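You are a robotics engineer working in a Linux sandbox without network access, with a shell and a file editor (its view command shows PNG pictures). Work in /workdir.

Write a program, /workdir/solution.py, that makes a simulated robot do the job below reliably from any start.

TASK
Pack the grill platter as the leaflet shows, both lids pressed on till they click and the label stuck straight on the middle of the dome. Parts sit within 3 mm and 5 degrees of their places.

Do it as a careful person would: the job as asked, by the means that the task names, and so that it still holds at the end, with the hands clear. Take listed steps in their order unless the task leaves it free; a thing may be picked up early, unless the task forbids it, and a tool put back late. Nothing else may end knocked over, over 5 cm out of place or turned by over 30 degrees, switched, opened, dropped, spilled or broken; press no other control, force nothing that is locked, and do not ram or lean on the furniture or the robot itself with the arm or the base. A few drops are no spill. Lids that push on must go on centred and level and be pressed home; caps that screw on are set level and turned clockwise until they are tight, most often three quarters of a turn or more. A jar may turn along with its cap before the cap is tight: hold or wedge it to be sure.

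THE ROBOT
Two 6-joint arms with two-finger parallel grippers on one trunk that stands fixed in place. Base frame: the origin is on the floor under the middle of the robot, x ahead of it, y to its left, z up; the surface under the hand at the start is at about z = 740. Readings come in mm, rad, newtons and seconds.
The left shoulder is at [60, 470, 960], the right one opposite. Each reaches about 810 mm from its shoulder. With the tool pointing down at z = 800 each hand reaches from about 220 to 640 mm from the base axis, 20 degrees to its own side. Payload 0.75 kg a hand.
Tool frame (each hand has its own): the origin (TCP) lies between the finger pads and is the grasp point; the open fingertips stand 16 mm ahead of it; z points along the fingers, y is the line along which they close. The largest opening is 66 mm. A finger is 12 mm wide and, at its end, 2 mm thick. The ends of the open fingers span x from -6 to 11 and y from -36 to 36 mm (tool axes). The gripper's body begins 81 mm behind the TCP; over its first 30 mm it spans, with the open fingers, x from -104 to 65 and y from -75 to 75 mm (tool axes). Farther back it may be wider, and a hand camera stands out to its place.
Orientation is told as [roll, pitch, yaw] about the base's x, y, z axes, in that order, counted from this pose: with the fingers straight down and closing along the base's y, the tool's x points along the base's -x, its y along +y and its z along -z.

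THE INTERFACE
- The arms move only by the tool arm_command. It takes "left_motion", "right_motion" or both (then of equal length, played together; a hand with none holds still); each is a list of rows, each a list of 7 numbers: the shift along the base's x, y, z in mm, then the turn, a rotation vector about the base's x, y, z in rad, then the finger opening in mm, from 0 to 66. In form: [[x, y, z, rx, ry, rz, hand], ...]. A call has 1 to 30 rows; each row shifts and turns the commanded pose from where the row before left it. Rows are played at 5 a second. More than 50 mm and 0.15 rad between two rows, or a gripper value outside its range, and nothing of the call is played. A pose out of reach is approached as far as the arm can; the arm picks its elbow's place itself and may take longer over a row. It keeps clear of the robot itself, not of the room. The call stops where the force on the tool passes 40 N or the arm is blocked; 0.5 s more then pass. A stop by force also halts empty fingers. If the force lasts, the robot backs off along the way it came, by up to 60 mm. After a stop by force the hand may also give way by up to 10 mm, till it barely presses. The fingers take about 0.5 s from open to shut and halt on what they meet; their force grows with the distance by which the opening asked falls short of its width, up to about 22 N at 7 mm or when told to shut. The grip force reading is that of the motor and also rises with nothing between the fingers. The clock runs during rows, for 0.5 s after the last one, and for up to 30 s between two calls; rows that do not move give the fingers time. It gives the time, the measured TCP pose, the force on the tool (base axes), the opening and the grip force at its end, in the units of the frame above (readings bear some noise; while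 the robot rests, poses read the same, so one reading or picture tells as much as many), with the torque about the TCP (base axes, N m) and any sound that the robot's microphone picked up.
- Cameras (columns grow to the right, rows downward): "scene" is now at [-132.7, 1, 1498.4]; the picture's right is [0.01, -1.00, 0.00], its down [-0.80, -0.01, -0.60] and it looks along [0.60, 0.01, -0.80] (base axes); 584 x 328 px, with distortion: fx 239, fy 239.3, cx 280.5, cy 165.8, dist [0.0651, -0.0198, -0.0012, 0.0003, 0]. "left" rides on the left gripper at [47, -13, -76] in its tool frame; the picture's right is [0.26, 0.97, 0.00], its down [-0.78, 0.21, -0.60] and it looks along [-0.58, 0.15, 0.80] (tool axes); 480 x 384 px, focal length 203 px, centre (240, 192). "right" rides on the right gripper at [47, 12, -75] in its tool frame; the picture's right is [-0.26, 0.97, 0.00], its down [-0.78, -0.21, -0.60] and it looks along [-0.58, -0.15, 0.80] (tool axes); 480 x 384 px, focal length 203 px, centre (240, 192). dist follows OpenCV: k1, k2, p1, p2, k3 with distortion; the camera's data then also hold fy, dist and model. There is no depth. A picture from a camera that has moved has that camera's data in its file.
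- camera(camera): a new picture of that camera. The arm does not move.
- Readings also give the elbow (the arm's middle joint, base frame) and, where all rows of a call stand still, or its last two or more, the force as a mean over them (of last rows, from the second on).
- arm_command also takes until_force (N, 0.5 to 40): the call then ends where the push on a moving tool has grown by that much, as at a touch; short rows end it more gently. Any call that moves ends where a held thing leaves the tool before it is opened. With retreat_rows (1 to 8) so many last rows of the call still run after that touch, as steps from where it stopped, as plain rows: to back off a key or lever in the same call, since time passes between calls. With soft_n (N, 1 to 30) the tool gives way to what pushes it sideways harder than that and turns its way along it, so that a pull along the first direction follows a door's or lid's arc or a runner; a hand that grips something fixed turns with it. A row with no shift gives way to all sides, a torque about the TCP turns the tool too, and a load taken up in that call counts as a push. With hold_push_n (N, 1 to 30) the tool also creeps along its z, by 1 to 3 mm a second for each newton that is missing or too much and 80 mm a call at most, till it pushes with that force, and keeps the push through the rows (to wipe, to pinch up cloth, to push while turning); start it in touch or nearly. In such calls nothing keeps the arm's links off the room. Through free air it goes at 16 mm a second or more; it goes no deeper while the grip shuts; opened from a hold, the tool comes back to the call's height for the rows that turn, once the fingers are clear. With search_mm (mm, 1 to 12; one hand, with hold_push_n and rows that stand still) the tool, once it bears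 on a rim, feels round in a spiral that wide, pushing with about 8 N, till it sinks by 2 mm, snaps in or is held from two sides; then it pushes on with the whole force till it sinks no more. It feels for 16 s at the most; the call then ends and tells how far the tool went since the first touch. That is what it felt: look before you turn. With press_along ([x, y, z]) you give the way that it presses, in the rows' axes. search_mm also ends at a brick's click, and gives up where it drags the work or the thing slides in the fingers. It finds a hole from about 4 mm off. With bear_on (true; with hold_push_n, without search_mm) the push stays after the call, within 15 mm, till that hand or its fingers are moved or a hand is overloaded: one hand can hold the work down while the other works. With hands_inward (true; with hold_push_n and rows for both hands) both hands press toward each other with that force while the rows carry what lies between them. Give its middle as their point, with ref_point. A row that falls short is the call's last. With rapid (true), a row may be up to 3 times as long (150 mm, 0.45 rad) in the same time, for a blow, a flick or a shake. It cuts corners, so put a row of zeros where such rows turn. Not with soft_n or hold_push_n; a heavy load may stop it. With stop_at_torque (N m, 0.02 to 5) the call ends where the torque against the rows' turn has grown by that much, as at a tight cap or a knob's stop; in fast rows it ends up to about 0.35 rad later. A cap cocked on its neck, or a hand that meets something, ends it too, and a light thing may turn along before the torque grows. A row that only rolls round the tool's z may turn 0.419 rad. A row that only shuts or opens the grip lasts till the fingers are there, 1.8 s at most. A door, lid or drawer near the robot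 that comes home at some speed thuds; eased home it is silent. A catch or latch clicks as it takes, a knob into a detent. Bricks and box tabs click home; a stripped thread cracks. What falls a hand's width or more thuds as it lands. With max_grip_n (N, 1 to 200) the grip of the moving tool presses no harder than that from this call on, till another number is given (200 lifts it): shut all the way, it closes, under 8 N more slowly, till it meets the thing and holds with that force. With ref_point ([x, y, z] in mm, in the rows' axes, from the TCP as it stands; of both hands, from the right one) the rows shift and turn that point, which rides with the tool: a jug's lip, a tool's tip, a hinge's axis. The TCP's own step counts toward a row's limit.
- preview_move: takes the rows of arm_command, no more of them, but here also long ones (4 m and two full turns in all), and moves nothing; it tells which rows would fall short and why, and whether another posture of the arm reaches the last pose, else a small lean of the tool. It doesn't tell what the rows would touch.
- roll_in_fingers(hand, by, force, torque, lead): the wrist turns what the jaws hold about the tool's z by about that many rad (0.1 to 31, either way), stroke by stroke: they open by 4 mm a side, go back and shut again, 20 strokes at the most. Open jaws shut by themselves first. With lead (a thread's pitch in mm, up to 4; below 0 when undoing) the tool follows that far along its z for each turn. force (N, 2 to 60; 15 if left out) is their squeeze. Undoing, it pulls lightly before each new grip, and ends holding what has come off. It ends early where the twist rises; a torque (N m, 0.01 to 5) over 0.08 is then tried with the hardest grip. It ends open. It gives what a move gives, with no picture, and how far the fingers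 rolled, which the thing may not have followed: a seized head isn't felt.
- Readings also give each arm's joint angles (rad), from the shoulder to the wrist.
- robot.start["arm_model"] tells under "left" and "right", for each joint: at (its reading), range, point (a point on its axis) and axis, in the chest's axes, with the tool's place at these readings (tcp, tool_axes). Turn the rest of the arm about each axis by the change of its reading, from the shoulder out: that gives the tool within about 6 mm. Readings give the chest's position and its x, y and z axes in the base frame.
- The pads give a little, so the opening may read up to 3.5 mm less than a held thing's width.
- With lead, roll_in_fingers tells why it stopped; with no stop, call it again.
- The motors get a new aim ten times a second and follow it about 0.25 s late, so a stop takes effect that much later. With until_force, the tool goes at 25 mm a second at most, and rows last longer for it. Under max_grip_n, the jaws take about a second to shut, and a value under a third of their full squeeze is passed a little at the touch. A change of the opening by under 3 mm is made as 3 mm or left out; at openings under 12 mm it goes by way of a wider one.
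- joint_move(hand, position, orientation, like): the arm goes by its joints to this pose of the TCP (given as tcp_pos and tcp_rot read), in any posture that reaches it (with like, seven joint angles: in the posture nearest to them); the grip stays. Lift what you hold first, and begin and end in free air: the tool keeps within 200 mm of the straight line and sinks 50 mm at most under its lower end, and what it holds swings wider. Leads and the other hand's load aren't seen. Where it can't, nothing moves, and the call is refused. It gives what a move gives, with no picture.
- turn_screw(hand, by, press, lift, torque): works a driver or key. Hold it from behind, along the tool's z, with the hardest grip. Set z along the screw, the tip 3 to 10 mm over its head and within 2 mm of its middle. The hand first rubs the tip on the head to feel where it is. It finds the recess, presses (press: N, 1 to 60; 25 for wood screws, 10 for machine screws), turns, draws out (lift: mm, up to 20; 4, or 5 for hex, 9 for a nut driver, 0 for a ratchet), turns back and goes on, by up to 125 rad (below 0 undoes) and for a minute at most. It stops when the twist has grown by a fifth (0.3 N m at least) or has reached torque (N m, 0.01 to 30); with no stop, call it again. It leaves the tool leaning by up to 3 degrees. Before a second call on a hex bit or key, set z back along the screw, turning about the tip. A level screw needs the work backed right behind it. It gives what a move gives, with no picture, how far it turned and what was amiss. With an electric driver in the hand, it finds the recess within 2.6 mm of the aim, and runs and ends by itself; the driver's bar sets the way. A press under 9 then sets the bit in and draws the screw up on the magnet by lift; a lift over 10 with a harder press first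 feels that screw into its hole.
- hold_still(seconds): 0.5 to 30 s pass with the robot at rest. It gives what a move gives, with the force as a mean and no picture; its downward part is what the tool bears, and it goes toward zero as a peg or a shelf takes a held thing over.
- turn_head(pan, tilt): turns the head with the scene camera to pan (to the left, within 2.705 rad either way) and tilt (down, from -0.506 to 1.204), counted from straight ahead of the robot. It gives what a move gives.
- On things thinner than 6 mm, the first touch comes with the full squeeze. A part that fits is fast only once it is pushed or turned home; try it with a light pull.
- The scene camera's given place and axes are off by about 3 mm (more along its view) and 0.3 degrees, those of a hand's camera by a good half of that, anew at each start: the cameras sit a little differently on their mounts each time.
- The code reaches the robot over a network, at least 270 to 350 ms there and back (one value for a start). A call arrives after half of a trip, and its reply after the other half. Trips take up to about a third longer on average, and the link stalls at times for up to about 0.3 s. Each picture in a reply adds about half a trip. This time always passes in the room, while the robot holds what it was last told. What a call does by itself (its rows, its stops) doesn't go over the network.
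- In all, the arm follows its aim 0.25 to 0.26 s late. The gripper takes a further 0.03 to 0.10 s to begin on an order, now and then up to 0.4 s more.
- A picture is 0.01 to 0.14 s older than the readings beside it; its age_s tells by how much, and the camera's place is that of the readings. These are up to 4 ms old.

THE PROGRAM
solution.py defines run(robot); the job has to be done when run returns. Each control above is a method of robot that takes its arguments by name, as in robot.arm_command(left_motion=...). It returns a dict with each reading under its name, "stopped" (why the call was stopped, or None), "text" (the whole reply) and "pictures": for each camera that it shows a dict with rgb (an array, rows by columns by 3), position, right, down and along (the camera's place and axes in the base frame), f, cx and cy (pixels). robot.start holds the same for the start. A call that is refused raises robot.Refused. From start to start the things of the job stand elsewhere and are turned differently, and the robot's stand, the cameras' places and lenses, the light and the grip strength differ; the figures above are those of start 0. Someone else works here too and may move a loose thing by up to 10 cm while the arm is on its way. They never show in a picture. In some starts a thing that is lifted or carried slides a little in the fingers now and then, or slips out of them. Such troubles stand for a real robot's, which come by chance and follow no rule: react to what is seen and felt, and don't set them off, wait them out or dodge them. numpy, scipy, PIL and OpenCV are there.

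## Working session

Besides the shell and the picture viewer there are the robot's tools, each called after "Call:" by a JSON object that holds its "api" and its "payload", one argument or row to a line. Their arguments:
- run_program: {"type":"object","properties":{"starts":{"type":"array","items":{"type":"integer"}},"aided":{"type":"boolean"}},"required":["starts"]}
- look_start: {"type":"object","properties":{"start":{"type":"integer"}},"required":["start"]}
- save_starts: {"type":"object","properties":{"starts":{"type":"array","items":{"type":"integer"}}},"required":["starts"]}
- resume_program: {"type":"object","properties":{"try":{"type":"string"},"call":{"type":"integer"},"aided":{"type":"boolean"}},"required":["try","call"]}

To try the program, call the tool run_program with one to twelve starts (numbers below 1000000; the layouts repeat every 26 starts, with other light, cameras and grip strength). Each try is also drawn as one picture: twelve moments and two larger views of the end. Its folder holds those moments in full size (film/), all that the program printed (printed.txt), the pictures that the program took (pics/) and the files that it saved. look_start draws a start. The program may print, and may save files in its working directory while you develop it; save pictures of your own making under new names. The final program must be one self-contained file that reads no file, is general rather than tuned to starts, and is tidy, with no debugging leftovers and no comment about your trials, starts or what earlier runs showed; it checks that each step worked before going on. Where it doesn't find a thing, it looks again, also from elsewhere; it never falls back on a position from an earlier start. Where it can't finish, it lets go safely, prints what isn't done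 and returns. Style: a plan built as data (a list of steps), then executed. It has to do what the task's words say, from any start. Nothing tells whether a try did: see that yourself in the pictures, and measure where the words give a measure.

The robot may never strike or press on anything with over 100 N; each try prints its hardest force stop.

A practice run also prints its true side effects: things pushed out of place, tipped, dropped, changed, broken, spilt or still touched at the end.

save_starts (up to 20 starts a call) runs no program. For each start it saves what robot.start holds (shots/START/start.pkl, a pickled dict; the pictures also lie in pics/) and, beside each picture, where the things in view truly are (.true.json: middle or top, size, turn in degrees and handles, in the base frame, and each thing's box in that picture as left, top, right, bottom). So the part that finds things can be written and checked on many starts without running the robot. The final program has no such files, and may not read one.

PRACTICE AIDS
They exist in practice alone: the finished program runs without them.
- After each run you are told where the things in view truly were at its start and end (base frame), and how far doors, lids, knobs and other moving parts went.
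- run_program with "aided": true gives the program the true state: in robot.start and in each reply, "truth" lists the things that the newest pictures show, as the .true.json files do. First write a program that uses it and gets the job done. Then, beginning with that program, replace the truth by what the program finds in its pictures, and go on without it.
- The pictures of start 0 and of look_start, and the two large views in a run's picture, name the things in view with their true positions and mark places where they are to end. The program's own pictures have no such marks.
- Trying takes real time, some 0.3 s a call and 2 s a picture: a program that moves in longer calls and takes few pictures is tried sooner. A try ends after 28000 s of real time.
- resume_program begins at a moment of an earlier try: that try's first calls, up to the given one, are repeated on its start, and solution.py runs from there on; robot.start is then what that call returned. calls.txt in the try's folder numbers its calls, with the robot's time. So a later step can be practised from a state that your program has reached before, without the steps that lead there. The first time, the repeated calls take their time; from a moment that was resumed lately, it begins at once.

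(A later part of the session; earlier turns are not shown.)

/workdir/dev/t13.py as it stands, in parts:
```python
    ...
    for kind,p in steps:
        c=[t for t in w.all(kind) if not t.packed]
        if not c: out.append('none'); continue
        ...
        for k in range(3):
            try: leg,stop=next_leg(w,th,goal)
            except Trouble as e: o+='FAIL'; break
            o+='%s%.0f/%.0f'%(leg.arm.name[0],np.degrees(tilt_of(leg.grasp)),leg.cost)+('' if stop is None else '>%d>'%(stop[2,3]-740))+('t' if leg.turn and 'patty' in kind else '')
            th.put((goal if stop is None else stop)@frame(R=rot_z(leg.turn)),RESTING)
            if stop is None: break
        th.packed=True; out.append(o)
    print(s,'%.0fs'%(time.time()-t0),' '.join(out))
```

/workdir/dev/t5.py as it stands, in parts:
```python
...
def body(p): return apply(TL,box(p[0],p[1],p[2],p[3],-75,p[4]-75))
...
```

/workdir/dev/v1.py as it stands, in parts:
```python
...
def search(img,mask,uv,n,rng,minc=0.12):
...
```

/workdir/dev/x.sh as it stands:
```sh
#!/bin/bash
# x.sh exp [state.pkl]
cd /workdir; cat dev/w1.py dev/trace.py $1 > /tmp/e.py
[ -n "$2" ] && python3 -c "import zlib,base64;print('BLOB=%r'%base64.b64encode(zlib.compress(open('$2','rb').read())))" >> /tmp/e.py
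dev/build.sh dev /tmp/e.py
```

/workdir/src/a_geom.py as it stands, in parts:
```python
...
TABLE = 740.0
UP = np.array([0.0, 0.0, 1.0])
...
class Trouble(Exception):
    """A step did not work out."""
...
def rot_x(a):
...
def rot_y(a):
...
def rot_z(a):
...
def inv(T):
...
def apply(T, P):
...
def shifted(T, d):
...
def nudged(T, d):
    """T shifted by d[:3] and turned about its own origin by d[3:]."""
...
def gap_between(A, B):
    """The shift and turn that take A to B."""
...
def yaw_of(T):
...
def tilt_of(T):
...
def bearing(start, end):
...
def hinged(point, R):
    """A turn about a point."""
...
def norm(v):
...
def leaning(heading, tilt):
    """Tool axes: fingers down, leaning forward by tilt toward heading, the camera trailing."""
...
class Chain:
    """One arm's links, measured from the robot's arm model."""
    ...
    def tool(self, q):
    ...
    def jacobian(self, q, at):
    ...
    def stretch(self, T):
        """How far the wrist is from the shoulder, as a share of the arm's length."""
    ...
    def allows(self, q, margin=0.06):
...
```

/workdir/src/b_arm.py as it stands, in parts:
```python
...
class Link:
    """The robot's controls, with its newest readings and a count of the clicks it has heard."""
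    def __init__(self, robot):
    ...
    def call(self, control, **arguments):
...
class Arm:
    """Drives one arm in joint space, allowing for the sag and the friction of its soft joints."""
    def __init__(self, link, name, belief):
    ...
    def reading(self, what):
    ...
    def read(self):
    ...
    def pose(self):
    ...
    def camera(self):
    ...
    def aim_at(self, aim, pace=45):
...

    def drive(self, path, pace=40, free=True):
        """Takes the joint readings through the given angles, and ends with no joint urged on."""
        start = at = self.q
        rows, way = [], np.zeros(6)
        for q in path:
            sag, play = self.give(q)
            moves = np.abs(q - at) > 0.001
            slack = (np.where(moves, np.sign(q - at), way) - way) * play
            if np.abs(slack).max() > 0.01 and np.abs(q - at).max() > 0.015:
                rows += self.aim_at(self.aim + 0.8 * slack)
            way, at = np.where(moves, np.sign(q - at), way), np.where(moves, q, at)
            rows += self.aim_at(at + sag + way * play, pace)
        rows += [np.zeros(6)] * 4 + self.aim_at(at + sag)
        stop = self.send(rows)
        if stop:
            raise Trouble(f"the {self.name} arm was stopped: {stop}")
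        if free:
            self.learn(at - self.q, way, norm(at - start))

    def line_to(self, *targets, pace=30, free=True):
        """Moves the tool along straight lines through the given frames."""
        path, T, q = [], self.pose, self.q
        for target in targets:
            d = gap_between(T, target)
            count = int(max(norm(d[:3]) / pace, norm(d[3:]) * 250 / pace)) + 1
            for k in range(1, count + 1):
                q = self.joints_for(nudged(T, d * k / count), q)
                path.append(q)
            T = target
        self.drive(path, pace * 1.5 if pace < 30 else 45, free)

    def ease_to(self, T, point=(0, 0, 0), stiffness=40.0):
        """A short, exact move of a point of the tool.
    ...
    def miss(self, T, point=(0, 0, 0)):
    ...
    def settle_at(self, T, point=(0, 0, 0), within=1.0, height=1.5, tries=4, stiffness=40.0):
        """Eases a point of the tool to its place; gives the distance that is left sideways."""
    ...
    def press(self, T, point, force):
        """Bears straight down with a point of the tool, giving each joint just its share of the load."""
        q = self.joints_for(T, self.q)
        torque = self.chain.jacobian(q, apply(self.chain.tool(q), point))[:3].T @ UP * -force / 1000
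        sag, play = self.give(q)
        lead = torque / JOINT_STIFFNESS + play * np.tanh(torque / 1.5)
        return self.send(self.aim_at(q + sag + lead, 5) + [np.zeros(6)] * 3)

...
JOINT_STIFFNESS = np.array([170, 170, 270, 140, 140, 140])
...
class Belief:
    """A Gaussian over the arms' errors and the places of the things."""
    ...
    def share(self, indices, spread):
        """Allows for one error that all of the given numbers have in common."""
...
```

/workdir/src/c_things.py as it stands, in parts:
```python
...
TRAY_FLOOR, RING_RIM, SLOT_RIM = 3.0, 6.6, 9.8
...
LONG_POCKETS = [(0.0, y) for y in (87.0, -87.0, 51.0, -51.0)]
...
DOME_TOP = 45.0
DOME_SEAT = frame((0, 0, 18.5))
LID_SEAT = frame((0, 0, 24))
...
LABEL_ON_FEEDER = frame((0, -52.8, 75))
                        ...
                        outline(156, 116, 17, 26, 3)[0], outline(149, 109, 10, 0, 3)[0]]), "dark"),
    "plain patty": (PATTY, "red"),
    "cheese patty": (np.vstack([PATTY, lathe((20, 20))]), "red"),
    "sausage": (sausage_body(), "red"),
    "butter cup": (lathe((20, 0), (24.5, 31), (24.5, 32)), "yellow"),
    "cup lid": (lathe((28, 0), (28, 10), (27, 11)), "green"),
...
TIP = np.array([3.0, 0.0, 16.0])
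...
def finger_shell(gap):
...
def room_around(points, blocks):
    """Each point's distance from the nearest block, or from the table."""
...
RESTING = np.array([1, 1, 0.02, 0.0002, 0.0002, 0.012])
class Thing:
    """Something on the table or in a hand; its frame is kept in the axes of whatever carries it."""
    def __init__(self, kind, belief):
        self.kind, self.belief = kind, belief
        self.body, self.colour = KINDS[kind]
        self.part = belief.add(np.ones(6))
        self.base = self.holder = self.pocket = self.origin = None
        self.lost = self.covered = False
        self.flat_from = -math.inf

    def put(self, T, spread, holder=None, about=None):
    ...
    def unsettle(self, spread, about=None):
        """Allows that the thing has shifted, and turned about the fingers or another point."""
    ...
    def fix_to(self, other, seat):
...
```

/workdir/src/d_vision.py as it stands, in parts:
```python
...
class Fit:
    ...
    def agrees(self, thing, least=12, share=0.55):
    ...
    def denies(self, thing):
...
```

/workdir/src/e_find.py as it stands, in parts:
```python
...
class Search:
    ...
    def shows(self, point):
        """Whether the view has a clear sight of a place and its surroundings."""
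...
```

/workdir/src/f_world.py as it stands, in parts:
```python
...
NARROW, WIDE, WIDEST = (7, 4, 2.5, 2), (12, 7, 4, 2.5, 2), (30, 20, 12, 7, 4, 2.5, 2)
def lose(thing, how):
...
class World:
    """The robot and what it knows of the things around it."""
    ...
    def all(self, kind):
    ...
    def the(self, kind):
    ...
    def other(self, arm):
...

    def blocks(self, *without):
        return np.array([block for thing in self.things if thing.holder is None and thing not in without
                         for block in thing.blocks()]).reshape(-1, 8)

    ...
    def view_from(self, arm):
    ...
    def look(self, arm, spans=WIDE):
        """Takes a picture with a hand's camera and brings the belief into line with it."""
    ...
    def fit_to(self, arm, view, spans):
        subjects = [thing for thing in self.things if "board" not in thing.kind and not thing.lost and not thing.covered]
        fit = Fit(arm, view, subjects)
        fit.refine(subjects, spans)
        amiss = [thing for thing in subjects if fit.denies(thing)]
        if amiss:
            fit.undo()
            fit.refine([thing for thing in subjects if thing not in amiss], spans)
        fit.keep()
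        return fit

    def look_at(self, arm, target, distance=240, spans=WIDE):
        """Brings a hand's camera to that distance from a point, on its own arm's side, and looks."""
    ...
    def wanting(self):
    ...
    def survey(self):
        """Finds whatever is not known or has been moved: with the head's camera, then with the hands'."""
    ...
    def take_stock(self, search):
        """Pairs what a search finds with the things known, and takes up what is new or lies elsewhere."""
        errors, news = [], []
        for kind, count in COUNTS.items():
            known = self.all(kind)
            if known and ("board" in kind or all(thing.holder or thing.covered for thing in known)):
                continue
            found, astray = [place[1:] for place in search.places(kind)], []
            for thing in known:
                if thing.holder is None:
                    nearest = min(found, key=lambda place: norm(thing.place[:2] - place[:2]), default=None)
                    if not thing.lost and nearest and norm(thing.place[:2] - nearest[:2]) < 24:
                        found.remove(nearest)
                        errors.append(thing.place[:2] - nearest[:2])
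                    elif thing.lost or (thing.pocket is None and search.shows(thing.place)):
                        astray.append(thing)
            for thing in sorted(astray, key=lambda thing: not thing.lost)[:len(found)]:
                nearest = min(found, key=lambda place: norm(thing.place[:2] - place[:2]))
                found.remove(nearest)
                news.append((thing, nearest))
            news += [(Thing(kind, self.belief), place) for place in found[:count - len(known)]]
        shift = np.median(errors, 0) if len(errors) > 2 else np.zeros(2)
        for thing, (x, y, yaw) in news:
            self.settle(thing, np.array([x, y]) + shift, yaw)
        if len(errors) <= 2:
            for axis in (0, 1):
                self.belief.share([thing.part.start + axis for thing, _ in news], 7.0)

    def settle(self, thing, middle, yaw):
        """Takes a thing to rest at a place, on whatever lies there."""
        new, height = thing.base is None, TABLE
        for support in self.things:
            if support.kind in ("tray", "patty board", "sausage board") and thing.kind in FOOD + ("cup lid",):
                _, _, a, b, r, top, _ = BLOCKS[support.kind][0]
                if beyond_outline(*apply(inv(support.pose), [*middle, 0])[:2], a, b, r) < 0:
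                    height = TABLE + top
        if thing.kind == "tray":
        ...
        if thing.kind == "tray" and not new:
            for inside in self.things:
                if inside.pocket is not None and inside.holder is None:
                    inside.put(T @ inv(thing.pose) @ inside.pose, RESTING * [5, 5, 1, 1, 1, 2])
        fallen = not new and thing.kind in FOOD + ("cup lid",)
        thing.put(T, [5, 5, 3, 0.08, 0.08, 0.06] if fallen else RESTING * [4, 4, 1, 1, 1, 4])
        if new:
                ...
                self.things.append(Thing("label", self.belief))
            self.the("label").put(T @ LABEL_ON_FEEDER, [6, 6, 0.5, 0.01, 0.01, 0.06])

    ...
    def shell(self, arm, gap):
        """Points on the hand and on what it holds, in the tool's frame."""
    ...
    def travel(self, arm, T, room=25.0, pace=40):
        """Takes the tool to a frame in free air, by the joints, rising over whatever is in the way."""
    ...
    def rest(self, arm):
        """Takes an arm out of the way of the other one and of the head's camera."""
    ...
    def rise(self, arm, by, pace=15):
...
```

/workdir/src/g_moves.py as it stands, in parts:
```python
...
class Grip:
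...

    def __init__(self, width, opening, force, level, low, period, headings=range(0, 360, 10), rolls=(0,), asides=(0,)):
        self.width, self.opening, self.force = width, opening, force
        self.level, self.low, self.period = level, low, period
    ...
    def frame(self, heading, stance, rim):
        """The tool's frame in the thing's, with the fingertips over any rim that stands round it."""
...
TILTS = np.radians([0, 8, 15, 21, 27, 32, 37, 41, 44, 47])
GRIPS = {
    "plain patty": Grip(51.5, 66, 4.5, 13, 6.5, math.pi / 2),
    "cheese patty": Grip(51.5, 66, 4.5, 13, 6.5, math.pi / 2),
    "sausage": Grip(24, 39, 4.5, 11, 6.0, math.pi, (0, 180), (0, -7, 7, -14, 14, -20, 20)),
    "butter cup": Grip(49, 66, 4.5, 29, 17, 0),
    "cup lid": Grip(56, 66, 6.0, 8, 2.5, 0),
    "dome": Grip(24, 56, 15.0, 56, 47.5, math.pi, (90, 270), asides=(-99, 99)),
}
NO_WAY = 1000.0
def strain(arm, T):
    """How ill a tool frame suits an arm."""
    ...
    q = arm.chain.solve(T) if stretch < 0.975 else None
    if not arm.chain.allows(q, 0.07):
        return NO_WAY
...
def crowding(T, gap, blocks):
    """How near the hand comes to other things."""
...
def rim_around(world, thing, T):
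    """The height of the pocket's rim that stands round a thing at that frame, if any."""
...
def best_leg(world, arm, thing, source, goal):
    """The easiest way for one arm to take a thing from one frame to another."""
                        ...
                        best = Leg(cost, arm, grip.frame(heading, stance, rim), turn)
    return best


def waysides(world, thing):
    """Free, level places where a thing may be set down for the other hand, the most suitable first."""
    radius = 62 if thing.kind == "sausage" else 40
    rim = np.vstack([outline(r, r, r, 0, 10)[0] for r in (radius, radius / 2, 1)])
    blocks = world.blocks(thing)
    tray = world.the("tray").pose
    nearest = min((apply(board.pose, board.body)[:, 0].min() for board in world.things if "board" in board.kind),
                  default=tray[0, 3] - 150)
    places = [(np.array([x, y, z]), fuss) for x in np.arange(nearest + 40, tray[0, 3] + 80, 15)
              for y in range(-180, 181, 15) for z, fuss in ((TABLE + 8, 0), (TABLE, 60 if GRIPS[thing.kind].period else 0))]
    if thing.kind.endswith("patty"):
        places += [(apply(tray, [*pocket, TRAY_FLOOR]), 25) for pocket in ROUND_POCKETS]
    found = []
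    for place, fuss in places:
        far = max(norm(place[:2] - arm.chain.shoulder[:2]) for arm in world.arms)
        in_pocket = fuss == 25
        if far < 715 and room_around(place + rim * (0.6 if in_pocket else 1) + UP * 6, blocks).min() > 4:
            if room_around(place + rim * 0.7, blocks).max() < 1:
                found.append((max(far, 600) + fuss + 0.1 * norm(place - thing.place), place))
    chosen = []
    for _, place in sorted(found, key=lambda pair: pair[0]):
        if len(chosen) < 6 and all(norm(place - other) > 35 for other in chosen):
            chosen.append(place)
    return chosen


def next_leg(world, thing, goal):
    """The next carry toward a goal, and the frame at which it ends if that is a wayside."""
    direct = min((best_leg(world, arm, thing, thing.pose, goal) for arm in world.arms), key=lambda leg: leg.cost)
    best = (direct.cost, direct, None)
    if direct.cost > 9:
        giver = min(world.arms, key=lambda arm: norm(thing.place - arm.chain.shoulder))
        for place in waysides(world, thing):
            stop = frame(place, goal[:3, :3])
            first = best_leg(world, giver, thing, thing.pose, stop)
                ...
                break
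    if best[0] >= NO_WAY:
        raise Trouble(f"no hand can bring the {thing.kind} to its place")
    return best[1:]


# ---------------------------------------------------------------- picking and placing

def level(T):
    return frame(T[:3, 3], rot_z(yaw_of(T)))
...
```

```bash
cd /workdir; python3 - <<'E'
import re
def sub(fn,a,b,n=1):
    s=open(fn).read(); assert s.count(a)>=1,(fn,a); s=s.replace(a,b) if n==0 else s.replace(a,b,n); open(fn,'w').write(s)
f='src/b_arm.py'
sub(f,'''    def drive(self, path, pace=40, free=True):
        """Takes the joint readings through the given angles, and ends with no joint urged on."""''','''    def load(self, q, point, force):
        """The joints' torques with which a point of the tool bears straight down."""
        return self.chain.jacobian(q, apply(self.chain.tool(q), point))[:3].T @ UP * -force / 1000

    def drive(self, path, pace=40, push=0.0):
        """Takes the joint readings through the given angles, and ends with no joint urged on."""''')
sub(f,'rows += self.aim_at(at + sag + way * play, pace)','rows += self.aim_at(at + sag + way * play + self.load(q, TIP, push) / JOINT_STIFFNESS, pace)')
sub(f,'        if free:\n','        if not push:\n')
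sub(f,'def line_to(self, *targets, pace=30, free=True):','def line_to(self, *targets, pace=30, push=0.0):')
sub(f,'if pace < 30 else 45, free)','if pace < 30 else 45, push)')
sub(f,'torque = self.chain.jacobian(q, apply(self.chain.tool(q), point))[:3].T @ UP * -force / 1000\n        sag','torque = self.load(q, point, force)\n        sag')
f='src/c_things.py'
sub(f,'self.lost = self.covered = False','self.lost = False')
f='src/f_world.py'
sub(f,'''    def blocks(self, *without):''','''    def contents(self):
        """Whatever lies in or on the tray."""
        return [thing for tray in self.all("tray") for thing in self.things
                if thing is not tray and thing.holder is None
                and (np.abs(apply(inv(tray.pose), thing.place)[:2]) < [150, 110]).all()]

    def unsettle_tray(self, spread):
        """Allows that the tray has been nudged, with all that is in it."""
        parts = {thing.part.start for thing in self.contents() + [self.the("tray")]}
        for axis in (0, 1):
            self.belief.share([part + axis for part in parts], spread)
        for thing in self.contents() + [self.the("tray")]:
            thing.unsettle(RESTING * spread * 0.3)

    def blocks(self, *without):''')
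sub(f,'''        subjects = [thing for thing in self.things if "board" not in thing.kind and not thing.lost and not thing.covered]
''','''        for tray, dome in zip(self.all("tray"), self.all("dome")):
            covered = norm(dome.place[:2] - tray.place[:2]) < 60
            tray.colour, dome.colour = ("shade", "light") if covered else ("dark", "blue")
        subjects = [thing for thing in self.things if "board" not in thing.kind and not thing.lost]
''')
sub(f,'errors, news = [], []\n','errors, news, contents = [], [], self.contents()\n')
sub(f,'all(thing.holder or thing.covered for thing in known)):','all(thing.holder for thing in known)):')
sub(f,'(thing.pocket is None and search.shows(thing.place))','(thing not in contents and search.shows(thing.place))')
sub(f,'''            for inside in self.things:
                if inside.pocket is not None and inside.holder is None:
                    inside.put(T @ inv(thing.pose) @ inside.pose, RESTING * [5, 5, 1, 1, 1, 2])
''','''            for inside, moved in [(inside, T @ inv(thing.pose) @ inside.pose) for inside in self.contents()]:
                inside.put(moved, RESTING * [5, 5, 1, 1, 1, 2])
''')
sub(f,'''            self.the("label").put(T @ LABEL_ON_FEEDER, [6, 6, 0.5, 0.01, 0.01, 0.06])''','''            if self.the("label").origin is None:
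                self.the("label").put(T @ LABEL_ON_FEEDER, [6, 6, 0.5, 0.01, 0.01, 0.06])''')
s=open('src/g_moves.py').read()
head=s[:s.index('\n\n# ---------------------------------------------------------------- picking and placing')]
head=head.replace('''def __init__(self, width, opening, force, level, low, period, headings=range(0, 360, 10), rolls=(0,), asides=(0,)):
        self.width, self.opening, self.force = width, opening, force''','''def __init__(self, width, opening, force, level, low, period, headings=range(0, 360, 10), rolls=(0,), asides=(0,),
                 release=9):
        self.width, self.opening, self.force, self.release = width, opening, force, release''').replace('asides=(-99, 99)),','asides=(-99, 99), release=20),').replace('allows(q, 0.07)','allows(q, 0.045)')
head=head.replace('''    if best[0] >= NO_WAY:
        raise Trouble(f"no hand can bring the {thing.kind} to its place")
    return best[1:]
''','''    return best


def touching(world, spots, *without, spins=(0,)):
    """How the shut fingertips best come down on some spots: the cost, the arm, and its frame at the first."""
    blocks, best = world.blocks(*without), (NO_WAY, None, None)
    for tilt, spin, arm in itertools.product(np.r_[TILTS, 0.87, 0.92], np.radians(spins), world.arms):
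        for aside in np.radians(np.arange(-40, 41, 8)):
            R = leaning(bearing(arm.chain.shoulder, spots[0]) + aside, tilt) @ rot_z(spin)
            frames = [frame(spot + UP * (6 * abs(R[2, 0]) + 2 * abs(R[2, 1])) - R @ TIP, R) for spot in spots]
            cost = (tilt / 0.4) ** 2 + 0.3 * abs(aside) + 0.3 * abs(spin)
            if cost < best[0]:
                cost += max(strain(arm, T) for T in frames)
            if cost < best[0]:
                cost += max(crowding(shifted(T, 2 * UP), 0, blocks) for T in frames)
            if cost < best[0]:
                best = (cost, arm, frames[0])
    return best


def best_drag(world, thing, goal):
    """How a fingertip best draws a thing to where a hand can take it: the cost, the arm, its frame and the shift."""
    blocks, foot = world.blocks(thing), thing.body[thing.body[:, 2] == 0] + 7.5 * UP
    top = thing.place + UP * thing.body[:, 2].max()
    room = min(7, room_around(thing.place + foot, blocks).min()) - 0.5
    shifts = [length * rot_z(heading)[:, 0] for heading in np.radians(np.arange(120, 241, 20)) for length in (50, 90)]
    shifts = [shift for shift in shifts if all(
        room_around(thing.place + foot + shift * t, blocks).min() > room for t in np.linspace(0, 1, 8))]
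    takes = [min(best_leg(world, arm, thing, shifted(thing.pose, shift), goal).cost for arm in world.arms)
             for shift in shifts]
    best = (NO_WAY, None, None, None)
    for take, shift in sorted(zip(takes, shifts), key=lambda pair: pair[0])[:4]:
        spots = [top + shift * (12 / norm(shift) + t) for t in (0, 0.5, 1)]
        cost, arm, T = touching(world, spots, thing, spins=range(-90, 91, 30))
        best = min(best, (0.5 * cost + take, arm, T, shift), key=lambda way: way[0])
    return best
''').replace('"""The next carry toward a goal, and the frame at which it ends if that is a wayside."""','"""The cost of the way to a goal, its first carry, and the frame at which that ends if it is a wayside."""')
open('src/g_grasps.py','w').write(head)
E
rm src/g_moves.py
cat > src/h_moves.py <<'E'


# ---------------------------------------------------------------- picking and placing

PADS = np.array([3.0, 0.0, 12.0])


def grasp_on(thing, grasp):
    """The tool's frame for a grasp, which keeps its lean even if the thing is not quite level."""
    T = level(thing.pose) @ grasp
    return shifted(T, apply(thing.pose @ grasp, PADS) - apply(T, PADS))


def expect(world, arm, thing, spans=WIDE):
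    """Looks at a thing that should be in view."""
    if not world.look(arm, spans).agrees(thing, share=0.45):
        raise lose(thing, "isn't where it should be")


def pick(world, arm, thing, grasp):
    """Takes a thing with the given grasp and lifts it clear."""
    grip = GRIPS[thing.kind]
    over = UP * min(40, thing.body[:, 2].max() + 8)
    world.rest(world.other(arm))
    arm.opening = grip.opening
    world.travel(arm, shifted(grasp_on(thing, grasp), over + 42 * UP))
    thing.unsettle(RESTING * 3)
    expect(world, arm, thing)
    arm.line_to(shifted(grasp_on(thing, grasp), over), pace=15)
    thing.unsettle(RESTING)
    expect(world, arm, thing)
    goal = grasp_on(thing, grasp)
    arm.settle_at(shifted(goal, over), PADS, within=2.0, height=8, tries=2)
    arm.ease_to(goal, PADS)
    if arm.settle_at(goal, PADS, within=1.5, height=1.2, tries=3) > 4 or arm.miss(goal, PADS)[2] < -3.5:
        raise lose(thing, "didn't come between the fingers")
    arm.grip(0, grip.force, rows=3)
    if abs(arm.gap - grip.width + 2) > 4.5:
        raise lose(thing, f"let the fingers shut to {arm.gap:.0f} mm")
    local = inv(arm.pose) @ thing.pose
    local[1, 3] -= apply(local @ grasp, PADS)[1]
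    thing.origin, arm.held = level(thing.pose), thing
    thing.put(local, [0.7, 0.4, 0.7, 0.01, 0.02, 0.01], arm)
    world.rise(arm, 35)
    check_in_hand(world, arm)


def still_holds(arm):
    return arm.held.kind == "label" or arm.gap > GRIPS[arm.held.kind].width - 9


def check_in_hand(world, arm, spans=WIDE):
    """Looks how the thing sits in the fingers now, for it may have slid."""
    thing, belief = arm.held, world.belief
    view = world.view_from(arm)
    if not still_holds(arm):
        raise Trouble(f"the {thing.kind} has left the fingers")
    before, x, cov = thing.local, belief.x.copy(), belief.cov.copy()
    thing.unsettle([4, 0.3, 4, 0.01, 0.06, 0.01])
    fit = world.fit_to(arm, view, spans)
    moved = np.linalg.norm(apply(thing.local, thing.body) - apply(before, thing.body), axis=1).mean()
    if not fit.agrees(thing, least=8, share=0.4):
        belief.x, belief.cov = x, cov
        thing.unsettle([8, 0.5, 8, 0.02, 0.25, 0.02])
        fit = world.fit_to(arm, view, WIDEST)
    elif moved < 2.5:
        belief.x, belief.cov = x, cov
        thing.unsettle([0.25, 0.1, 0.25, 0.002, 0.006, 0.002])
        fit = world.fit_to(arm, view, spans)
    if not fit.agrees(thing, least=8, share=0.4):
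        thing.put(before, [2, 0.5, 2, 0.01, 0.05, 0.01], arm)
        raise Trouble(f"the {thing.kind} doesn't sit right in the fingers")
    return fit


def carry(world, arm, goal):
    """Brings the held thing through the air; the wide dome goes level and keeps off the back of the table."""
    thing = arm.held
    if thing.kind != "dome":
        world.travel(arm, goal @ inv(thing.local), room=15, pace=30)
        return
    start = shifted(thing.pose, UP * max(0, TABLE + 62 - thing.place[2]))
    way = gap_between(start, shifted(goal, UP * max(0, TABLE + 62 - goal[2, 3])))
    frames = [nudged(start, way * t) for t in np.linspace(0, 1, 9)]
    far = np.array([apply(T, thing.body)[:, 0].max() for T in frames])
    excess = np.maximum(0, far - np.linspace(far[0], far[-1], len(far)))
    arm.line_to(*[shifted(T, [-back, 0, 0]) @ inv(thing.local) for T, back in zip(frames, excess)], pace=25)


def let_go(world, arm, height):
    """Opens the fingers on a thing that stands at that height, and lifts them off it."""
    thing, arm.held = arm.held, None
    T = level(thing.pose)
    T[2, 3] = height
    thing.put(T, RESTING * [2.5, 2.5, 1, 1, 1, 3])
    arm.grip(arm.gap + GRIPS[thing.kind].release, rows=2)
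    for _ in range(3):
        if arm.gap > arm.opening - 2.5:
            break
        # The fingertips are caught inside a rim: ease them in, lift them a little and open again.
        opening = arm.opening
        arm.grip(arm.gap - 3)
        world.rise(arm, 3)
        arm.grip(opening, rows=2)
    world.rise(arm, thing.body[:, 2].max() + 25)


def place(world, arm, goal):
    """Sets the held thing down at the frame that goal() gives, steering by the hand's camera."""
    thing, tray = arm.held, world.the("tray")

    def tool_at(height):
        return shifted(goal(), UP * height) @ inv(thing.local)

    rim = rim_around(world, thing, goal())
    clear = 3 + max(rim, 6)
    carry(world, arm, shifted(goal(), 45 * UP))
    world.unsettle_tray(2.0)
    if not check_in_hand(world, arm).agrees(tray, share=0.4) and norm(goal()[:2, 3] - tray.place[:2]) < 140:
        raise lose(tray, "isn't where it should be")
    arm.line_to(tool_at(clear + 3), pace=12)
    for _ in range(4):
        check_in_hand(world, arm, NARROW)
        foot = thing.local[:3, 3]
        off = norm(arm.miss(tool_at(clear), foot)[:2])
        arm.settle_at(tool_at(clear), foot, height=4)
        if off < 2.0:
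            break
    tips = apply(inv(thing.local), finger_shell(arm.gap))[:, 2].min()
    down = tool_at(max(0, rim + 1.2 - tips))
    arm.ease_to(down, foot)
    arm.settle_at(down, foot, within=1.2, height=1.5, tries=3)
    if not still_holds(arm):
        raise Trouble(f"the {thing.kind} has left the fingers")
    let_go(world, arm, goal()[2, 3])
    world.unsettle_tray(0.4)
    expect(world, arm, thing)


def put_back(world, arm):
    """Returns the held thing to where it was taken from."""
    thing = arm.held
    carry(world, arm, shifted(thing.origin, 40 * UP))
    down = shifted(thing.origin, 2 * UP) @ inv(thing.local)
    arm.line_to(down, pace=12)
    arm.settle_at(down, PADS, within=3)
    let_go(world, arm, thing.origin[2, 3])


def drag(world, arm, thing, T, shift):
    """Draws a thing over the table with the shut fingertips, which touch its top at the given frame."""
    lever = T[:3, 3] - thing.place

    def tool_at(height):
        return frame(thing.place + lever + UP * height, T[:3, :3])

    world.rest(world.other(arm))
    arm.opening = 0
    world.travel(arm, tool_at(50))
    thing.unsettle(RESTING * 3)
    expect(world, arm, thing)
    arm.line_to(tool_at(14), pace=12)
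    expect(world, arm, thing)
    arm.settle_at(tool_at(3), TIP, within=2.5, height=2.5)
    arm.press(tool_at(0), TIP, 2)
    arm.line_to(shifted(tool_at(0), shift), pace=6, push=3)
    thing.put(shifted(thing.pose, shift), RESTING * 8)
    world.rise(arm, 55)
    expect(world, arm, thing, WIDEST)


def bring(world, thing, goal, tolerance):
    """Gets a thing to the frame that goal() gives, by way of the other hand if need be."""
    if thing.holder:
        put_back(world, thing.holder)
    for _ in range(6):
        if norm(thing.place[:2] - goal()[:2, 3]) < tolerance:
            return
        cost, leg, stop = next_leg(world, thing, goal())
        if thing.kind == "cup lid" and cost > 7 and thing not in world.contents():
            dearness, arm, T, shift = best_drag(world, thing, goal())
            if dearness < min(cost, NO_WAY / 2):
                drag(world, arm, thing, T, shift)
                continue
        if cost >= NO_WAY:
            raise Trouble(f"no hand can bring the {thing.kind} to its place")
        end = goal if stop is None else (lambda: stop)
        pick(world, leg.arm, thing, leg.grasp)
        place(world, leg.arm, lambda: end() @ frame(R=rot_z(leg.turn)))
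    raise Trouble(f"the {thing.kind} won't sit in its place")


# ---------------------------------------------------------------- pressing

def come_over(world, thing, spot):
    """Brings the shut fingertips over a spot of a thing; gives the arm and its axes' frame for touching it."""
    cost, arm, T = touching(world, [apply(thing.pose, spot)], thing)
    if cost >= NO_WAY:
        raise Trouble(f"no hand can press on the {thing.kind}")
    touch = inv(thing.pose) @ T
    world.rest(world.other(arm))
    arm.opening = 0
    world.travel(arm, shifted(T, 45 * UP))
    world.unsettle_tray(1.0)
    expect(world, arm, thing)
    arm.line_to(shifted(thing.pose @ touch, 10 * UP), pace=12)
    world.look(arm, NARROW)
    return arm, touch


def press_home(world, lid):
    """Presses on the middle of a lid, harder and harder, till it clicks."""
    clicks = world.link.clicks
    arm, touch = come_over(world, lid, UP * lid.body[:, 2].max())
    arm.settle_at(shifted(lid.pose @ touch, 3 * UP), TIP, within=1.5, height=2.5)
    for force in (2, 5, 8, 11, 14, 17, 20, 23):
        if arm.press(lid.pose @ touch, TIP, force) or world.link.clicks > clicks or arm.reading("contact_force")[2] > 36:
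            break
    world.rise(arm, 50)
    world.unsettle_tray(1.0)
    if world.link.clicks == clicks:
        raise Trouble(f"the {lid.kind} didn't click")
E
cat > src/i_label.py <<'E'


# ---------------------------------------------------------------- the label

def pinch(spot, heading, pitch, flip):
    """The tool's frame in the label's: the fingertips at a spot, one over the other, pointing down by pitch degrees."""
    R = leaning(math.radians(heading), math.radians(90 - pitch)) @ rot_z(flip * math.pi / 2)
    return frame(spot - R @ TIP, R)


def by_corner(back=0, up=0, pitch=0):
    return pinch(np.array([32, -24 - back, up]), 90, pitch, 1)


def by_end(back=0, up=0, pitch=0):
    return pinch(np.array([-31 - back, 0, up]), 0, pitch, -1)


FOLD = 14.2
PEELING = ((20, 4), (35, 6), (50, 10), (60, 16), (60, 26), (60, 40), (50, 60), (20, 80), (0, 90))
MEETING = frame((470, 0, 930), rot_z(-math.pi / 4) @ rot_x(-0.3) @ rot_y(0.3))
LAYING_PITCH = math.radians(43)
DABS = [(x, y * k) for x, k in ((0, 1), (28, -1), (-28, 1)) for y in (-23, 0, 23)]


def peel_label(world):
    """Pinches the label's free corner with the right hand and rolls it off the feeder."""
    arm, label, feeder = world.right, world.the("label"), world.the("feeder")
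    world.rest(world.left)
    arm.opening = 20
    label.unsettle(RESTING * 3)
    if not world.look_at(arm, label.place, 170).agrees(label):
        raise lose(feeder, "doesn't show its label")
    world.travel(arm, level(label.pose) @ by_corner(66, 40, 20))
    if world.look(arm).denies(label):
        raise lose(feeder, "isn't where it should be")
    arm.line_to(level(label.pose) @ by_corner(31, 3, 20), pace=15)
    world.look(arm, NARROW)
    start = level(label.pose)
    arm.settle_at(start @ by_corner(31, 3, 20), TIP, within=2, height=2)
    arm.line_to(start @ by_corner(0, 3, 20), pace=8)
    arm.settle_at(start @ by_corner(0, 3, 20), TIP)
    arm.grip(0, 200, rows=3)
    grasp = inv(start) @ arm.pose
    label.origin, arm.held = start, label
    label.put(inv(by_corner()), [3, 2, 3, 0.15, 0.1, 0.15], arm)
    for angle, up in PEELING:
        arm.line_to(shifted(start, UP * up) @ hinged((FOLD, 0, 0), rot_y(-math.radians(angle))) @ grasp, pace=8)


def pass_label(world):
    """Passes the label to the left hand, which takes it by the end that it will lay it with."""
    giver, taker, label = world.right, world.left, world.the("label")
    world.travel(giver, MEETING @ inv(label.local), pace=30)
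    taker.opening = 30
    world.travel(taker, label.pose @ by_end(70, 60, 35))
    if not world.look(taker, WIDEST).agrees(label, share=0.4):
        raise Trouble("the label isn't in the right hand")
    taker.line_to(label.pose @ by_end(35, 10, 20), pace=15)
    world.look(taker, NARROW)
    taker.line_to(label.pose @ by_end(0, 0, 10), pace=8)
    taker.settle_at(label.pose @ by_end(0, 0, 10), TIP, within=1.5)
    taker.grip(0, 200, rows=3)
    away = label.pose[:3, :3] @ [25, -25, 0]
    giver.held, taker.held = None, label
    label.put(inv(by_end()), [3, 2, 3, 0.15, 0.1, 0.15], taker)
    giver.grip(24, rows=2)
    giver.line_to(shifted(giver.pose, away * 2), pace=8)
    taker.line_to(MEETING @ inv(label.local))


def lay_label(world):
    """Lays the label's free end on the dome, slides it to the middle and presses its fold down."""
    arm, label, dome = world.left, world.the("label"), world.the("dome")
    if not world.look_at(world.right, label.place, 170, WIDEST).agrees(label, share=0.4):
        raise Trouble("the label isn't in the left hand")
    world.rest(world.right)
    x, y, _ = apply(inv(label.local), TIP)
    askew = yaw_of(inv(label.local) @ inv(by_end()))
    grasp = frame((x, y, 0), rot_z(askew)) @ by_end(-31)
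    fold = apply(inv(grasp), (-FOLD, 0, 0))

    def goal():
        return dome.pose @ frame(UP * DOME_TOP)

    def tool_at(height):
        free = 42.5 + FOLD
        ahead = free - math.sqrt(free ** 2 - min(height, 42) ** 2)
        return goal() @ frame((ahead, 0, height)) @ hinged((-FOLD, 0, 0), rot_y(LAYING_PITCH)) @ grasp

    world.travel(arm, tool_at(75), pace=30)
    world.unsettle_tray(2.0)
    expect(world, arm, world.the("tray"))
    arm.settle_at(tool_at(52), fold, within=2, height=3)
    arm.line_to(*[tool_at(height) for height in (42, 32, 22, 13, 7)], pace=8)
    T, label.flat_from = tool_at(4), 1 - FOLD
    for _ in range(5):
        arm.settle_at(T, fold, height=1.2)
        label.put(goal() @ hinged((42.5, 0, 0), rot_y(0.07)), [4, 4, 0.3, 0.005, 0.02, 0.06], about=goal()[:3, 3])
        if not world.look(arm).agrees(label, share=0.4):
            raise Trouble("the label doesn't lie on the dome")
        off = inv(goal()) @ label.pose
        T = goal() @ inv(frame((*off[:2, 3], 0), rot_z(yaw_of(off)))) @ inv(goal()) @ arm.pose
        T[2, 3] += goal()[2, 3] + 4 - apply(T, fold)[2]
        if norm(off[:2, 3]) < 1.0 and abs(yaw_of(off)) < 0.025:
            break
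    for force in (0.5, 2, 4):
        arm.press(shifted(T, -4 * UP), fold, force)
    arm.held, arm.opening, label.flat_from = None, 12, -math.inf
    label.put(goal(), [2, 2, 0.3, 0.005, 0.005, 0.03])
    arm.ease_to(T, fold)
    back = shifted(T, goal()[:3, :3] @ [-16, 0, 1])
    arm.line_to(back, back @ frame((0, 0, -25)), pace=5)
    world.rise(arm, 50)


def stick_label(world):
    label = world.the("label")
    if label.origin is None:
        peel_label(world)
    if world.right.held:
        pass_label(world)
    lay_label(world)


def smooth_label(world):
    """Dabs the label down all over, and measures how it lies."""
    label = world.the("label")
    arm, touch = come_over(world, label, np.zeros(3))
    for x, y in DABS:
        T = level(label.pose) @ frame((x, y, 0)) @ touch
        arm.line_to(shifted(T, 7 * UP), pace=12)
        arm.press(T, TIP, 4)
        world.rise(arm, 10)
    world.rise(arm, 60)
E
cat > src/j_plan.py <<'E'


# ---------------------------------------------------------------- the steps

def find_parts(world):
    """Finds everything with the head's camera, then sets each hand's camera right by looking at it."""
    world.survey()
    tray = world.the("tray")
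    for arm, kind in ((world.left, "sausage"), (world.right, "cheese patty")):
        goods = np.mean([thing.place for thing in world.all(kind)], 0)
        world.look_at(arm, (goods + tray.place) / 2, 300, WIDEST)
        if not world.look_at(arm, (goods + tray.place) / 2, 200).agrees(tray):
            raise lose(tray, "isn't where it should be")
        world.rest(arm)


def pack(world, kind, pocket):
    """Puts one thing of a kind into a pocket of the tray."""
    tray = world.the("tray")
    thing = min((thing for thing in world.all(kind) if thing.pocket in (pocket, None)),
                key=lambda thing: (thing.pocket is None, norm(thing.place - world.left.chain.shoulder)))
    thing.pocket = pocket
    bring(world, thing, lambda: tray.pose @ frame((*pocket, TRAY_FLOOR)), 2.6)


def close(world, kind, under, seat):
    """Puts a lid on and presses it home."""
    lid, base = world.the(kind), world.the(under)
    bring(world, lid, lambda: base.pose @ seat, 3.5)
    press_home(world, lid)
    lid.fix_to(base, seat)


PLAN = [
    ("find the parts", find_parts),
    *[("pack a plain patty", pack, "plain patty", pocket) for pocket in ((-105, 70), (-105, -70), (105, 0))],
    *[("pack a cheese patty", pack, "cheese patty", pocket) for pocket in ((-105, 0), (105, 70), (105, -70))],
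    *[("pack a sausage", pack, "sausage", pocket) for pocket in LONG_POCKETS],
    ("put the butter cup in the middle", pack, "butter cup", (0, 0)),
    ("close the butter cup", close, "cup lid", "butter cup", LID_SEAT),
    ("close the dome", close, "dome", "tray", DOME_SEAT),
    ("stick the label on", stick_label),
    ("smooth the label", smooth_label),
]


def free_hands(world):
    """Notes what has left the fingers, opens the empty ones and lifts the hands off the work."""
    for arm in world.arms:
        arm.grip(arm.opening)
        if arm.held and not still_holds(arm):
            thing, arm.held = arm.held, None
            thing.put(level(thing.pose), RESTING * 10)
            thing.lost = True
        if not arm.held and arm.opening < arm.gap - 5:
            arm.grip(arm.gap + 10, rows=2)
        room = room_around(apply(arm.pose, world.shell(arm, arm.gap)), world.blocks()).min()
        if room < 40:
            world.rise(arm, 55 - max(room, 0))


def attempt(world, name, action, *arguments, tries=5):
    """Carries out a step; after a mishap, takes stock and tries again."""
    for k in range(tries):
        try:
            if k:
                free_hands(world)
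                world.survey()
            action(world, *arguments)
            return True
        except (Trouble, world.link.robot.Refused) as trouble:
            print(f"Trying to {name}: {trouble}")
    return False


def withdraw(world):
    """Sets down whatever is still held and takes the hands away."""
    if any(arm.held for arm in world.arms) or world.wanting():
        free_hands(world)
    for arm in world.arms:
        if arm.held and arm.held.kind != "label":
            put_back(world, arm)
        world.rest(arm)


def run(robot):
    world = World(robot)
    left_to_do = list(PLAN)
    while left_to_do and attempt(world, *left_to_do[0]):
        left_to_do.pop(0)
    try:
        withdraw(world)
    except (Trouble, robot.Refused) as trouble:
        print(f"The hands couldn't be taken away: {trouble}")
    print("Not done: " + "; ".join(step[0] for step in left_to_do) if left_to_do else "The platter is packed.")
E
cat > dev/w1.py <<'E'


KN={'platter tray':'tray','cheese-topped patty':'cheese patty','beef sausage':'sausage','clear dome lid':'dome','platter label':'label','label feeder':'feeder'}
def tpose(t): return frame([t['centre'][0],t['centre'][1],t['foot_top_z'][0]],rot_z(math.radians(t['yaw'])))
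def truth_things(w,truth,sp=.4):
    for t in truth:
        k=KN.get(t['name'],t['name']); T=tpose(t)
        if k=='feeder': continue
        if k=='label': k='feeder'; T=T@inv(LABEL_ON_FEEDER)
        th=Thing(k,w.belief); th.put(T,RESTING*sp); w.things.append(th)
def tr(robot,*names):
    for t in robot.truth:
        if any(n in t['name'] for n in names): print('   truth',t['name'],t['centre'],t['size'],t['yaw'],t['tilt'],t['foot_top_z'])
def save(w,fn='state.pkl'):
    """dev only: keep the belief for resume_program"""
    d=dict(x=w.belief.x,cov=w.belief.cov,arms={a.name:{k:v for k,v in a.__dict__.items() if k not in('link','belief','chain','held')} for a in w.arms},chains={a.name:a.chain.__dict__ for a in w.arms},
      things=[({k:v for k,v in t.__dict__.items() if k not in('belief','holder','body')},t.holder and t.holder.name) for t in w.things],held={a.name:a.held and w.things.index(a.held) for a in w.arms})
    pickle.dump(d,open(fn,'wb'))
def load(robot,blob):
    import base64,zlib
    d=pickle.loads(zlib.decompress(base64.b64decode(blob))); w=World.__new__(World); w.link=Link(robot); w.belief=Belief(); w.things=[]
    for n in('left','right'):
        a=Arm.__new__(Arm); a.__dict__.update(d['arms'][n]); a.link,a.belief,a.held=w.link,w.belief,None; a.chain=Chain.__new__(Chain); a.chain.__dict__.update(d['chains'][n]); setattr(w,n,a)
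    w.arms=(w.left,w.right)
    for dd,holder in d['things']:
        t=Thing(dd['kind'],w.belief); t.__dict__.update(dd); t.holder=holder and getattr(w,holder); w.things.append(t)
    for a in w.arms:
        if d['held'][a.name] is not None: a.held=w.things[d['held'][a.name]]
    w.belief.x,w.belief.cov=d['x'],d['cov']; w.link.call('hold_still',seconds=0.5)
    for a in w.arms: a.read()
    return w
E
cat > dev/trace.py <<'E'


_tf=open('trace.txt','w',1)
def say(*a): print(*a,file=_tf)
def _trace():
    print=say
    g=globals()
    def n(w): return len(w.link.robot.log)-1
    fit0=World.fit_to
    def fit_to(w,a,*A,**K):
        b=a.pose; f=fit0(w,a,*A,**K); d=gap_between(b,a.pose)
        out='%d look %s'%(n(w),a.name[0]); out+=' %s %s'%(d[:3],np.degrees(d[3:]))
        out+=' '+' '.join('%s%d/%d'%(t.kind[:3],*f.support[t]) for t in f.support if t and f.support[t][1]>=10 and (t is a.held or t.kind in('tray','dome','label','cup lid') or f.support[t][0]<.6*f.support[t][1]))
        print(' ',out); return f
    World.fit_to=fit_to
    ease0=Arm.ease_to
    def ease(a,T,point=(0,0,0),*A,**K):
        m=a.miss(T,point); ease0(a,T,point,*A,**K); print('   ',len(a.link.robot.log)-1,'ease',m,'->',a.miss(T,point),'%.1fdeg'%np.degrees(norm(gap_between(a.pose,T)[3:])))
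    Arm.ease_to=ease
    press0=Arm.press
    def press(a,T,point,f):
        r=press0(a,T,point,f); print('   ',len(a.link.robot.log)-1,'press',f,'miss',a.miss(T,point),'F',a.reading('contact_force'),'clicks',a.link.clicks,r or ''); return r
    Arm.press=press
    def err(w,th):
        c=[t for t in (w.link.robot.truth or []) if KN.get(t['name'],t['name'])==th.kind]
        if not c: return ''
        t=min(c,key=lambda t:norm(np.array(t['centre'])-th.place)); return 'truth %s z%s yaw %.0f tilt %s'%(np.array(t['centre'][:2])-th.place[:2],t['foot_top_z'],t['yaw'],t['tilt'])
    g['err']=err
    pick0=pick
    def pick1(w,a,th,G):
        T=th.pose@G; print(n(w),'PICK',a.name,th.kind,th.place,'tilt %.0f'%np.degrees(tilt_of(T)),'stretch %.3f'%a.chain.stretch(T)); pick0(w,a,th,G)
        d=gap_between(inv(G),th.local); print('   held gap %.1f'%a.gap,d[:3],np.degrees(d[3:]),err(w,th))
    g['pick']=pick1
    drag0=drag
    def drag1(w,a,th,T,s):
        p=th.place; print(n(w),'DRAG',a.name,p,s,'tilt %.0f'%np.degrees(tilt_of(T))); drag0(w,a,th,T,s); print('   went',th.place-p,err(w,th))
    g['drag']=drag1
    place0=place
    def place1(w,a,goal):
        th=a.held; place0(w,a,goal); print(n(w),'SET',th.kind,'off',th.place-goal()[:3,3],err(w,th),'| tray',err(w,w.the('tray'))[:20])
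    g['place']=place1
    settle0=World.settle
    def settle(w,th,m,yaw):
        settle0(w,th,m,yaw); print('  ',n(w),'found',th.kind,th.place,'%.0f'%np.degrees(yaw),err(w,th))
    World.settle=settle
    t0=Trouble.__init__
    def t1(s,*a): t0(s,*a); print('TROUBLE',*a)
    Trouble.__init__=t1
    at0=attempt
    def at1(w,name,*A,**K):
        k=[i for i,s in enumerate(PLAN) if s==(name,*A) or (s[0]==name and len(A)!=3)or(s[0]==name and A[0] is close)][0]; save(w,'state%02d.pkl'%k)
        print(n(w),'STEP',k,name,'t',w.link.readings['t']); return at0(w,name,*A,**K)
    g['attempt']=at1
    for nm in('peel_label','pass_label','lay_label','press_home'):
        def wrap_(f0,nm):
            def f(w,*A):
                save(w,'state_%s.pkl'%nm); print(n(w),nm.upper(),'t',w.link.readings['t']); f0(w,*A)
            return f
        g[nm]=wrap_(g[nm],nm)
_trace()
E
sed -i 's/if s==(name,\*A) or (s\[0\]==name and len(A)!=3)or(s\[0\]==name and A\[0\] is close)/if s[0]==name and (A[0] is not pack or s[3]==A[2])/' dev/trace.py
sed -i 's/if not t.packed/if t.pocket is None/; s/th.packed=True/th.pocket=p/; s/try: leg,stop=next_leg(w,th,goal)/cost,leg,stop=next_leg(w,th,goal)/' dev/t13.py
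python3 - <<'E'
s=open('/workdir/dev/t13.py').read()
s=s.replace("            except Trouble as e: o+='FAIL'; break\n","""            if kind=='cup lid' and cost>7:
                c,a,T,sh=best_drag(w,th,goal); o+='(%.0f)'%cost
                if c<min(cost,500): o+='drag %s %.0f/%.0f %s '%(a.name[0],np.degrees(tilt_of(T)),c,sh[:2].round()); th.put(shifted(th.pose,sh),RESTING); continue
            if cost>=NO_WAY: o+='FAIL'; break
""")
open('/workdir/dev/t13.py','w').write(s)
E
echo > dev/none.py; dev/x.sh dev/none.py; (python3 dev/t13.py 0 1 2 3 4 5 6 7 8 9 10 11 12 > /tmp/o1 &  python3 dev/t13.py 13 14 15 16 17 18 19 20 21 22 23 24 25 > /tmp/o2; wait); cat /tmp/o1 /tmp/o2
```

```text
2024 solution.py
0 2s pl:l8/0 pl:l32/3 pl:r0/0>8>l15/0 ch:l21/1 ch:l37/4 ch:r37/7 sa:l11/4 sa:l7/2 sa:l7/1 sa:l0/1 bu:l37/3 cu:(1000)drag l 41/6 [-90.0   0.0] l27/4
1 2s pl:l15/1 pl:l37/6 pl:r0/0>8>l15/0 ch:l27/2 ch:l47/8 ch:r37/5 sa:l11/4 sa:l7/2 sa:l7/1 sa:l0/1 bu:l32/3 cu:(14)drag r 37/6 [-85.0  31.0] l32/4
2 1s pl:l15/1 pl:l37/5 pl:r0/0>8>l15/0 ch:l32/3 ch:l47/9 ch:r37/6 sa:l7/3 sa:l7/2 sa:l8/1 sa:l0/1 bu:l44/6 cu:(8)drag l 37/5 [-90.0   0.0] l27/3
3 2s pl:l15/1 pl:l37/5 pl:r0/0>8>l21/1 ch:l27/2 ch:l44/6 ch:r37/6 sa:l22/7 sa:l7/2 sa:l11/2 sa:l0/1 bu:l37/5 cu:(20)drag r 37/7 [-90.0   0.0] l37/5
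4 2s pl:l37/4 pl:r15/1>3>l15/1 pl:r32/2 ch:r15/1>3>l15/1 ch:r37/6 ch:r15/1 sa:l22/6 sa:l7/2 sa:l17/2 sa:l0/1 bu:r47/8 cu:(8)r44/8
5 2s pl:l8/0 pl:l32/3 pl:r41/9 ch:l21/1 ch:l37/4 ch:r32/4 sa:l28/5 sa:l7/2 sa:l11/1 sa:l0/1 bu:l37/3 cu:(13)drag r 37/6 [-90.0   0.0] l32/5
6 2s pl:l8/0 pl:l32/4 pl:r0/0>8>l15/0 ch:l21/1 ch:l37/4 ch:r37/6 sa:l7/3 sa:l7/2 sa:l0/1 sa:l0/1 bu:l32/2 cu:(1000)drag r 37/9 [-69.0  58.0] l37/6
7 2s pl:l8/0 pl:l32/3 pl:r47/8 ch:l21/1 ch:l37/4 ch:r37/6 sa:l7/3 sa:l7/2 sa:l0/1 sa:l0/1 bu:l44/6 cu:(11)drag l 41/6 [-85.0  31.0] l21/3
8 3s pl:l15/1 pl:l32/5 pl:r47/7 ch:l27/2 ch:l44/7 ch:r37/6 sa:l7/3 sa:l7/2 sa:l8/1 sa:l0/1 bu:l32/3 cu:(1000)drag r 37/9 [-85.0  31.0] l32/4
9 2s pl:l15/0 pl:l32/3 pl:r44/7 ch:l27/2 ch:l41/5 ch:r32/5 sa:l11/4 sa:l7/2 sa:l11/1 sa:l0/1 bu:l37/4 cu:(1000)drag r 44/8 [-90.0   0.0] l37/5
10 2s pl:l8/0 pl:l32/3 pl:r41/6 ch:l21/1 ch:l37/4 ch:r32/4 sa:l7/3 sa:l7/2 sa:l8/1 sa:l0/1 bu:l32/3 cu:(16)drag r 37/6 [-85.0  31.0] l27/4
11 1s pl:r8/0>3>l32/3 pl:r8/0>3>l32/4 pl:r21/1 ch:r8/0>3>l32/4 ch:r32/3 ch:r8/0 sa:l37/21 sa:l8/3 sa:l33/7 sa:l15/2 bu:r37/4 cu:r37/6
12 2s pl:l8/0 pl:l32/3 pl:l44/7 ch:l21/1 ch:l37/4 ch:r37/7 sa:l11/4 sa:l7/2 sa:l8/1 sa:l0/1 bu:l27/2 cu:(13)drag r 41/6 [-90.0   0.0] l27/3
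13 2s pl:l27/2 pl:r0/0>8>l27/2 pl:r44/6 ch:l37/5 ch:r0/0>8>l41/4 ch:r32/4 sa:l25/10 sa:l7/2 sa:l22/4 sa:l0/1 bu:r21/1>8>l15/0 cu:(15)r41/9>8>l15/2
14 1s pl:r8/0>3>l27/2 pl:r8/0>3>l27/3 pl:r21/2 ch:r8/0>3>l27/2 ch:r37/3 ch:r8/0 sa:l35/14 sa:l11/3 sa:l28/6 sa:l8/1 bu:r41/5 cu:r41/7
15 2s pl:l15/1 pl:l37/6 pl:r47/7 ch:l27/2 ch:l47/8 ch:r37/6 sa:l17/5 sa:l7/2 sa:l11/1 sa:l0/1 bu:l37/4 cu:(12)drag r 37/5 [-85.0  31.0] l32/4
16 2s pl:l15/1 pl:l37/6 pl:r44/6 ch:l27/2 ch:l44/7 ch:r32/4 sa:l28/5 sa:l7/2 sa:l11/1 sa:l0/1 bu:l32/3 cu:(13)drag r 37/7 [-85.0  31.0] l37/5
17 0s pl:l0/0 pl:l21/2 pl:l41/5 ch:l15/0 ch:l32/2 ch:r37/6 sa:l7/3 sa:l7/2 sa:l0/1 sa:l0/1 bu:l27/2 cu:l37/6
18 2s pl:l15/1 pl:l32/4 pl:r0/0>8>l15/1 ch:l21/2 ch:l41/6 ch:r37/6 sa:l22/5 sa:l7/2 sa:l11/1 sa:l0/1 bu:l37/5 cu:(13)drag r 37/5 [-90.0   0.0] l32/4
19 2s pl:l15/0 pl:l32/4 pl:r0/0>8>l15/0 ch:l21/1 ch:l37/5 ch:r32/4 sa:l11/3 sa:l7/2 sa:l8/1 sa:l0/1 bu:l32/3 cu:(13)drag r 37/5 [-85.0  31.0] l27/4
20 2s pl:l8/0 pl:l27/2 pl:l41/6 ch:l15/1 ch:l32/3 ch:r32/4 sa:l7/3 sa:l7/2 sa:l8/1 sa:l0/1 bu:l37/4 cu:(12)drag r 32/5 [-85.0  31.0] l32/4
21 3s pl:l27/2 pl:r0/0>8>l27/2 pl:r32/2 ch:l37/4 ch:r37/7 ch:r15/1 sa:l33/8 sa:l7/2 sa:l17/3 sa:l0/1 bu:r0/0>8>l15/0 cu:(9)r47/9
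22 2s pl:l0/0 pl:l21/2 pl:l41/5 ch:l15/0 ch:l32/2 ch:r32/4 sa:l7/3 sa:l7/2 sa:l8/1 sa:l0/1 bu:l37/4 cu:(18)drag r 41/7 [-90.0   0.0] l32/5
23 2s pl:l8/0 pl:l32/3 pl:r44/7 ch:l21/1 ch:l37/4 ch:r37/6 sa:l22/5 sa:l7/2 sa:l7/1 sa:l0/1 bu:l32/2 cu:(1000)drag r 47/10 [-90.0   0.0] l37/5
24 1s pl:l8/0 pl:l32/3 pl:r44/8 ch:l15/1 ch:l37/4 ch:r32/5 sa:l7/3 sa:l7/2 sa:l8/1 sa:l0/1 bu:l27/2 cu:(9)drag r 21/3 [-45.0  78.0] l21/3
25 1s pl:l8/0 pl:l32/3 pl:r41/7 ch:l21/1 ch:l37/4 ch:r37/5 sa:l11/4 sa:l7/2 sa:l8/1 sa:l0/1 bu:l32/2 cu:(10)drag r 37/5 [-90.0   0.0] l27/3
```

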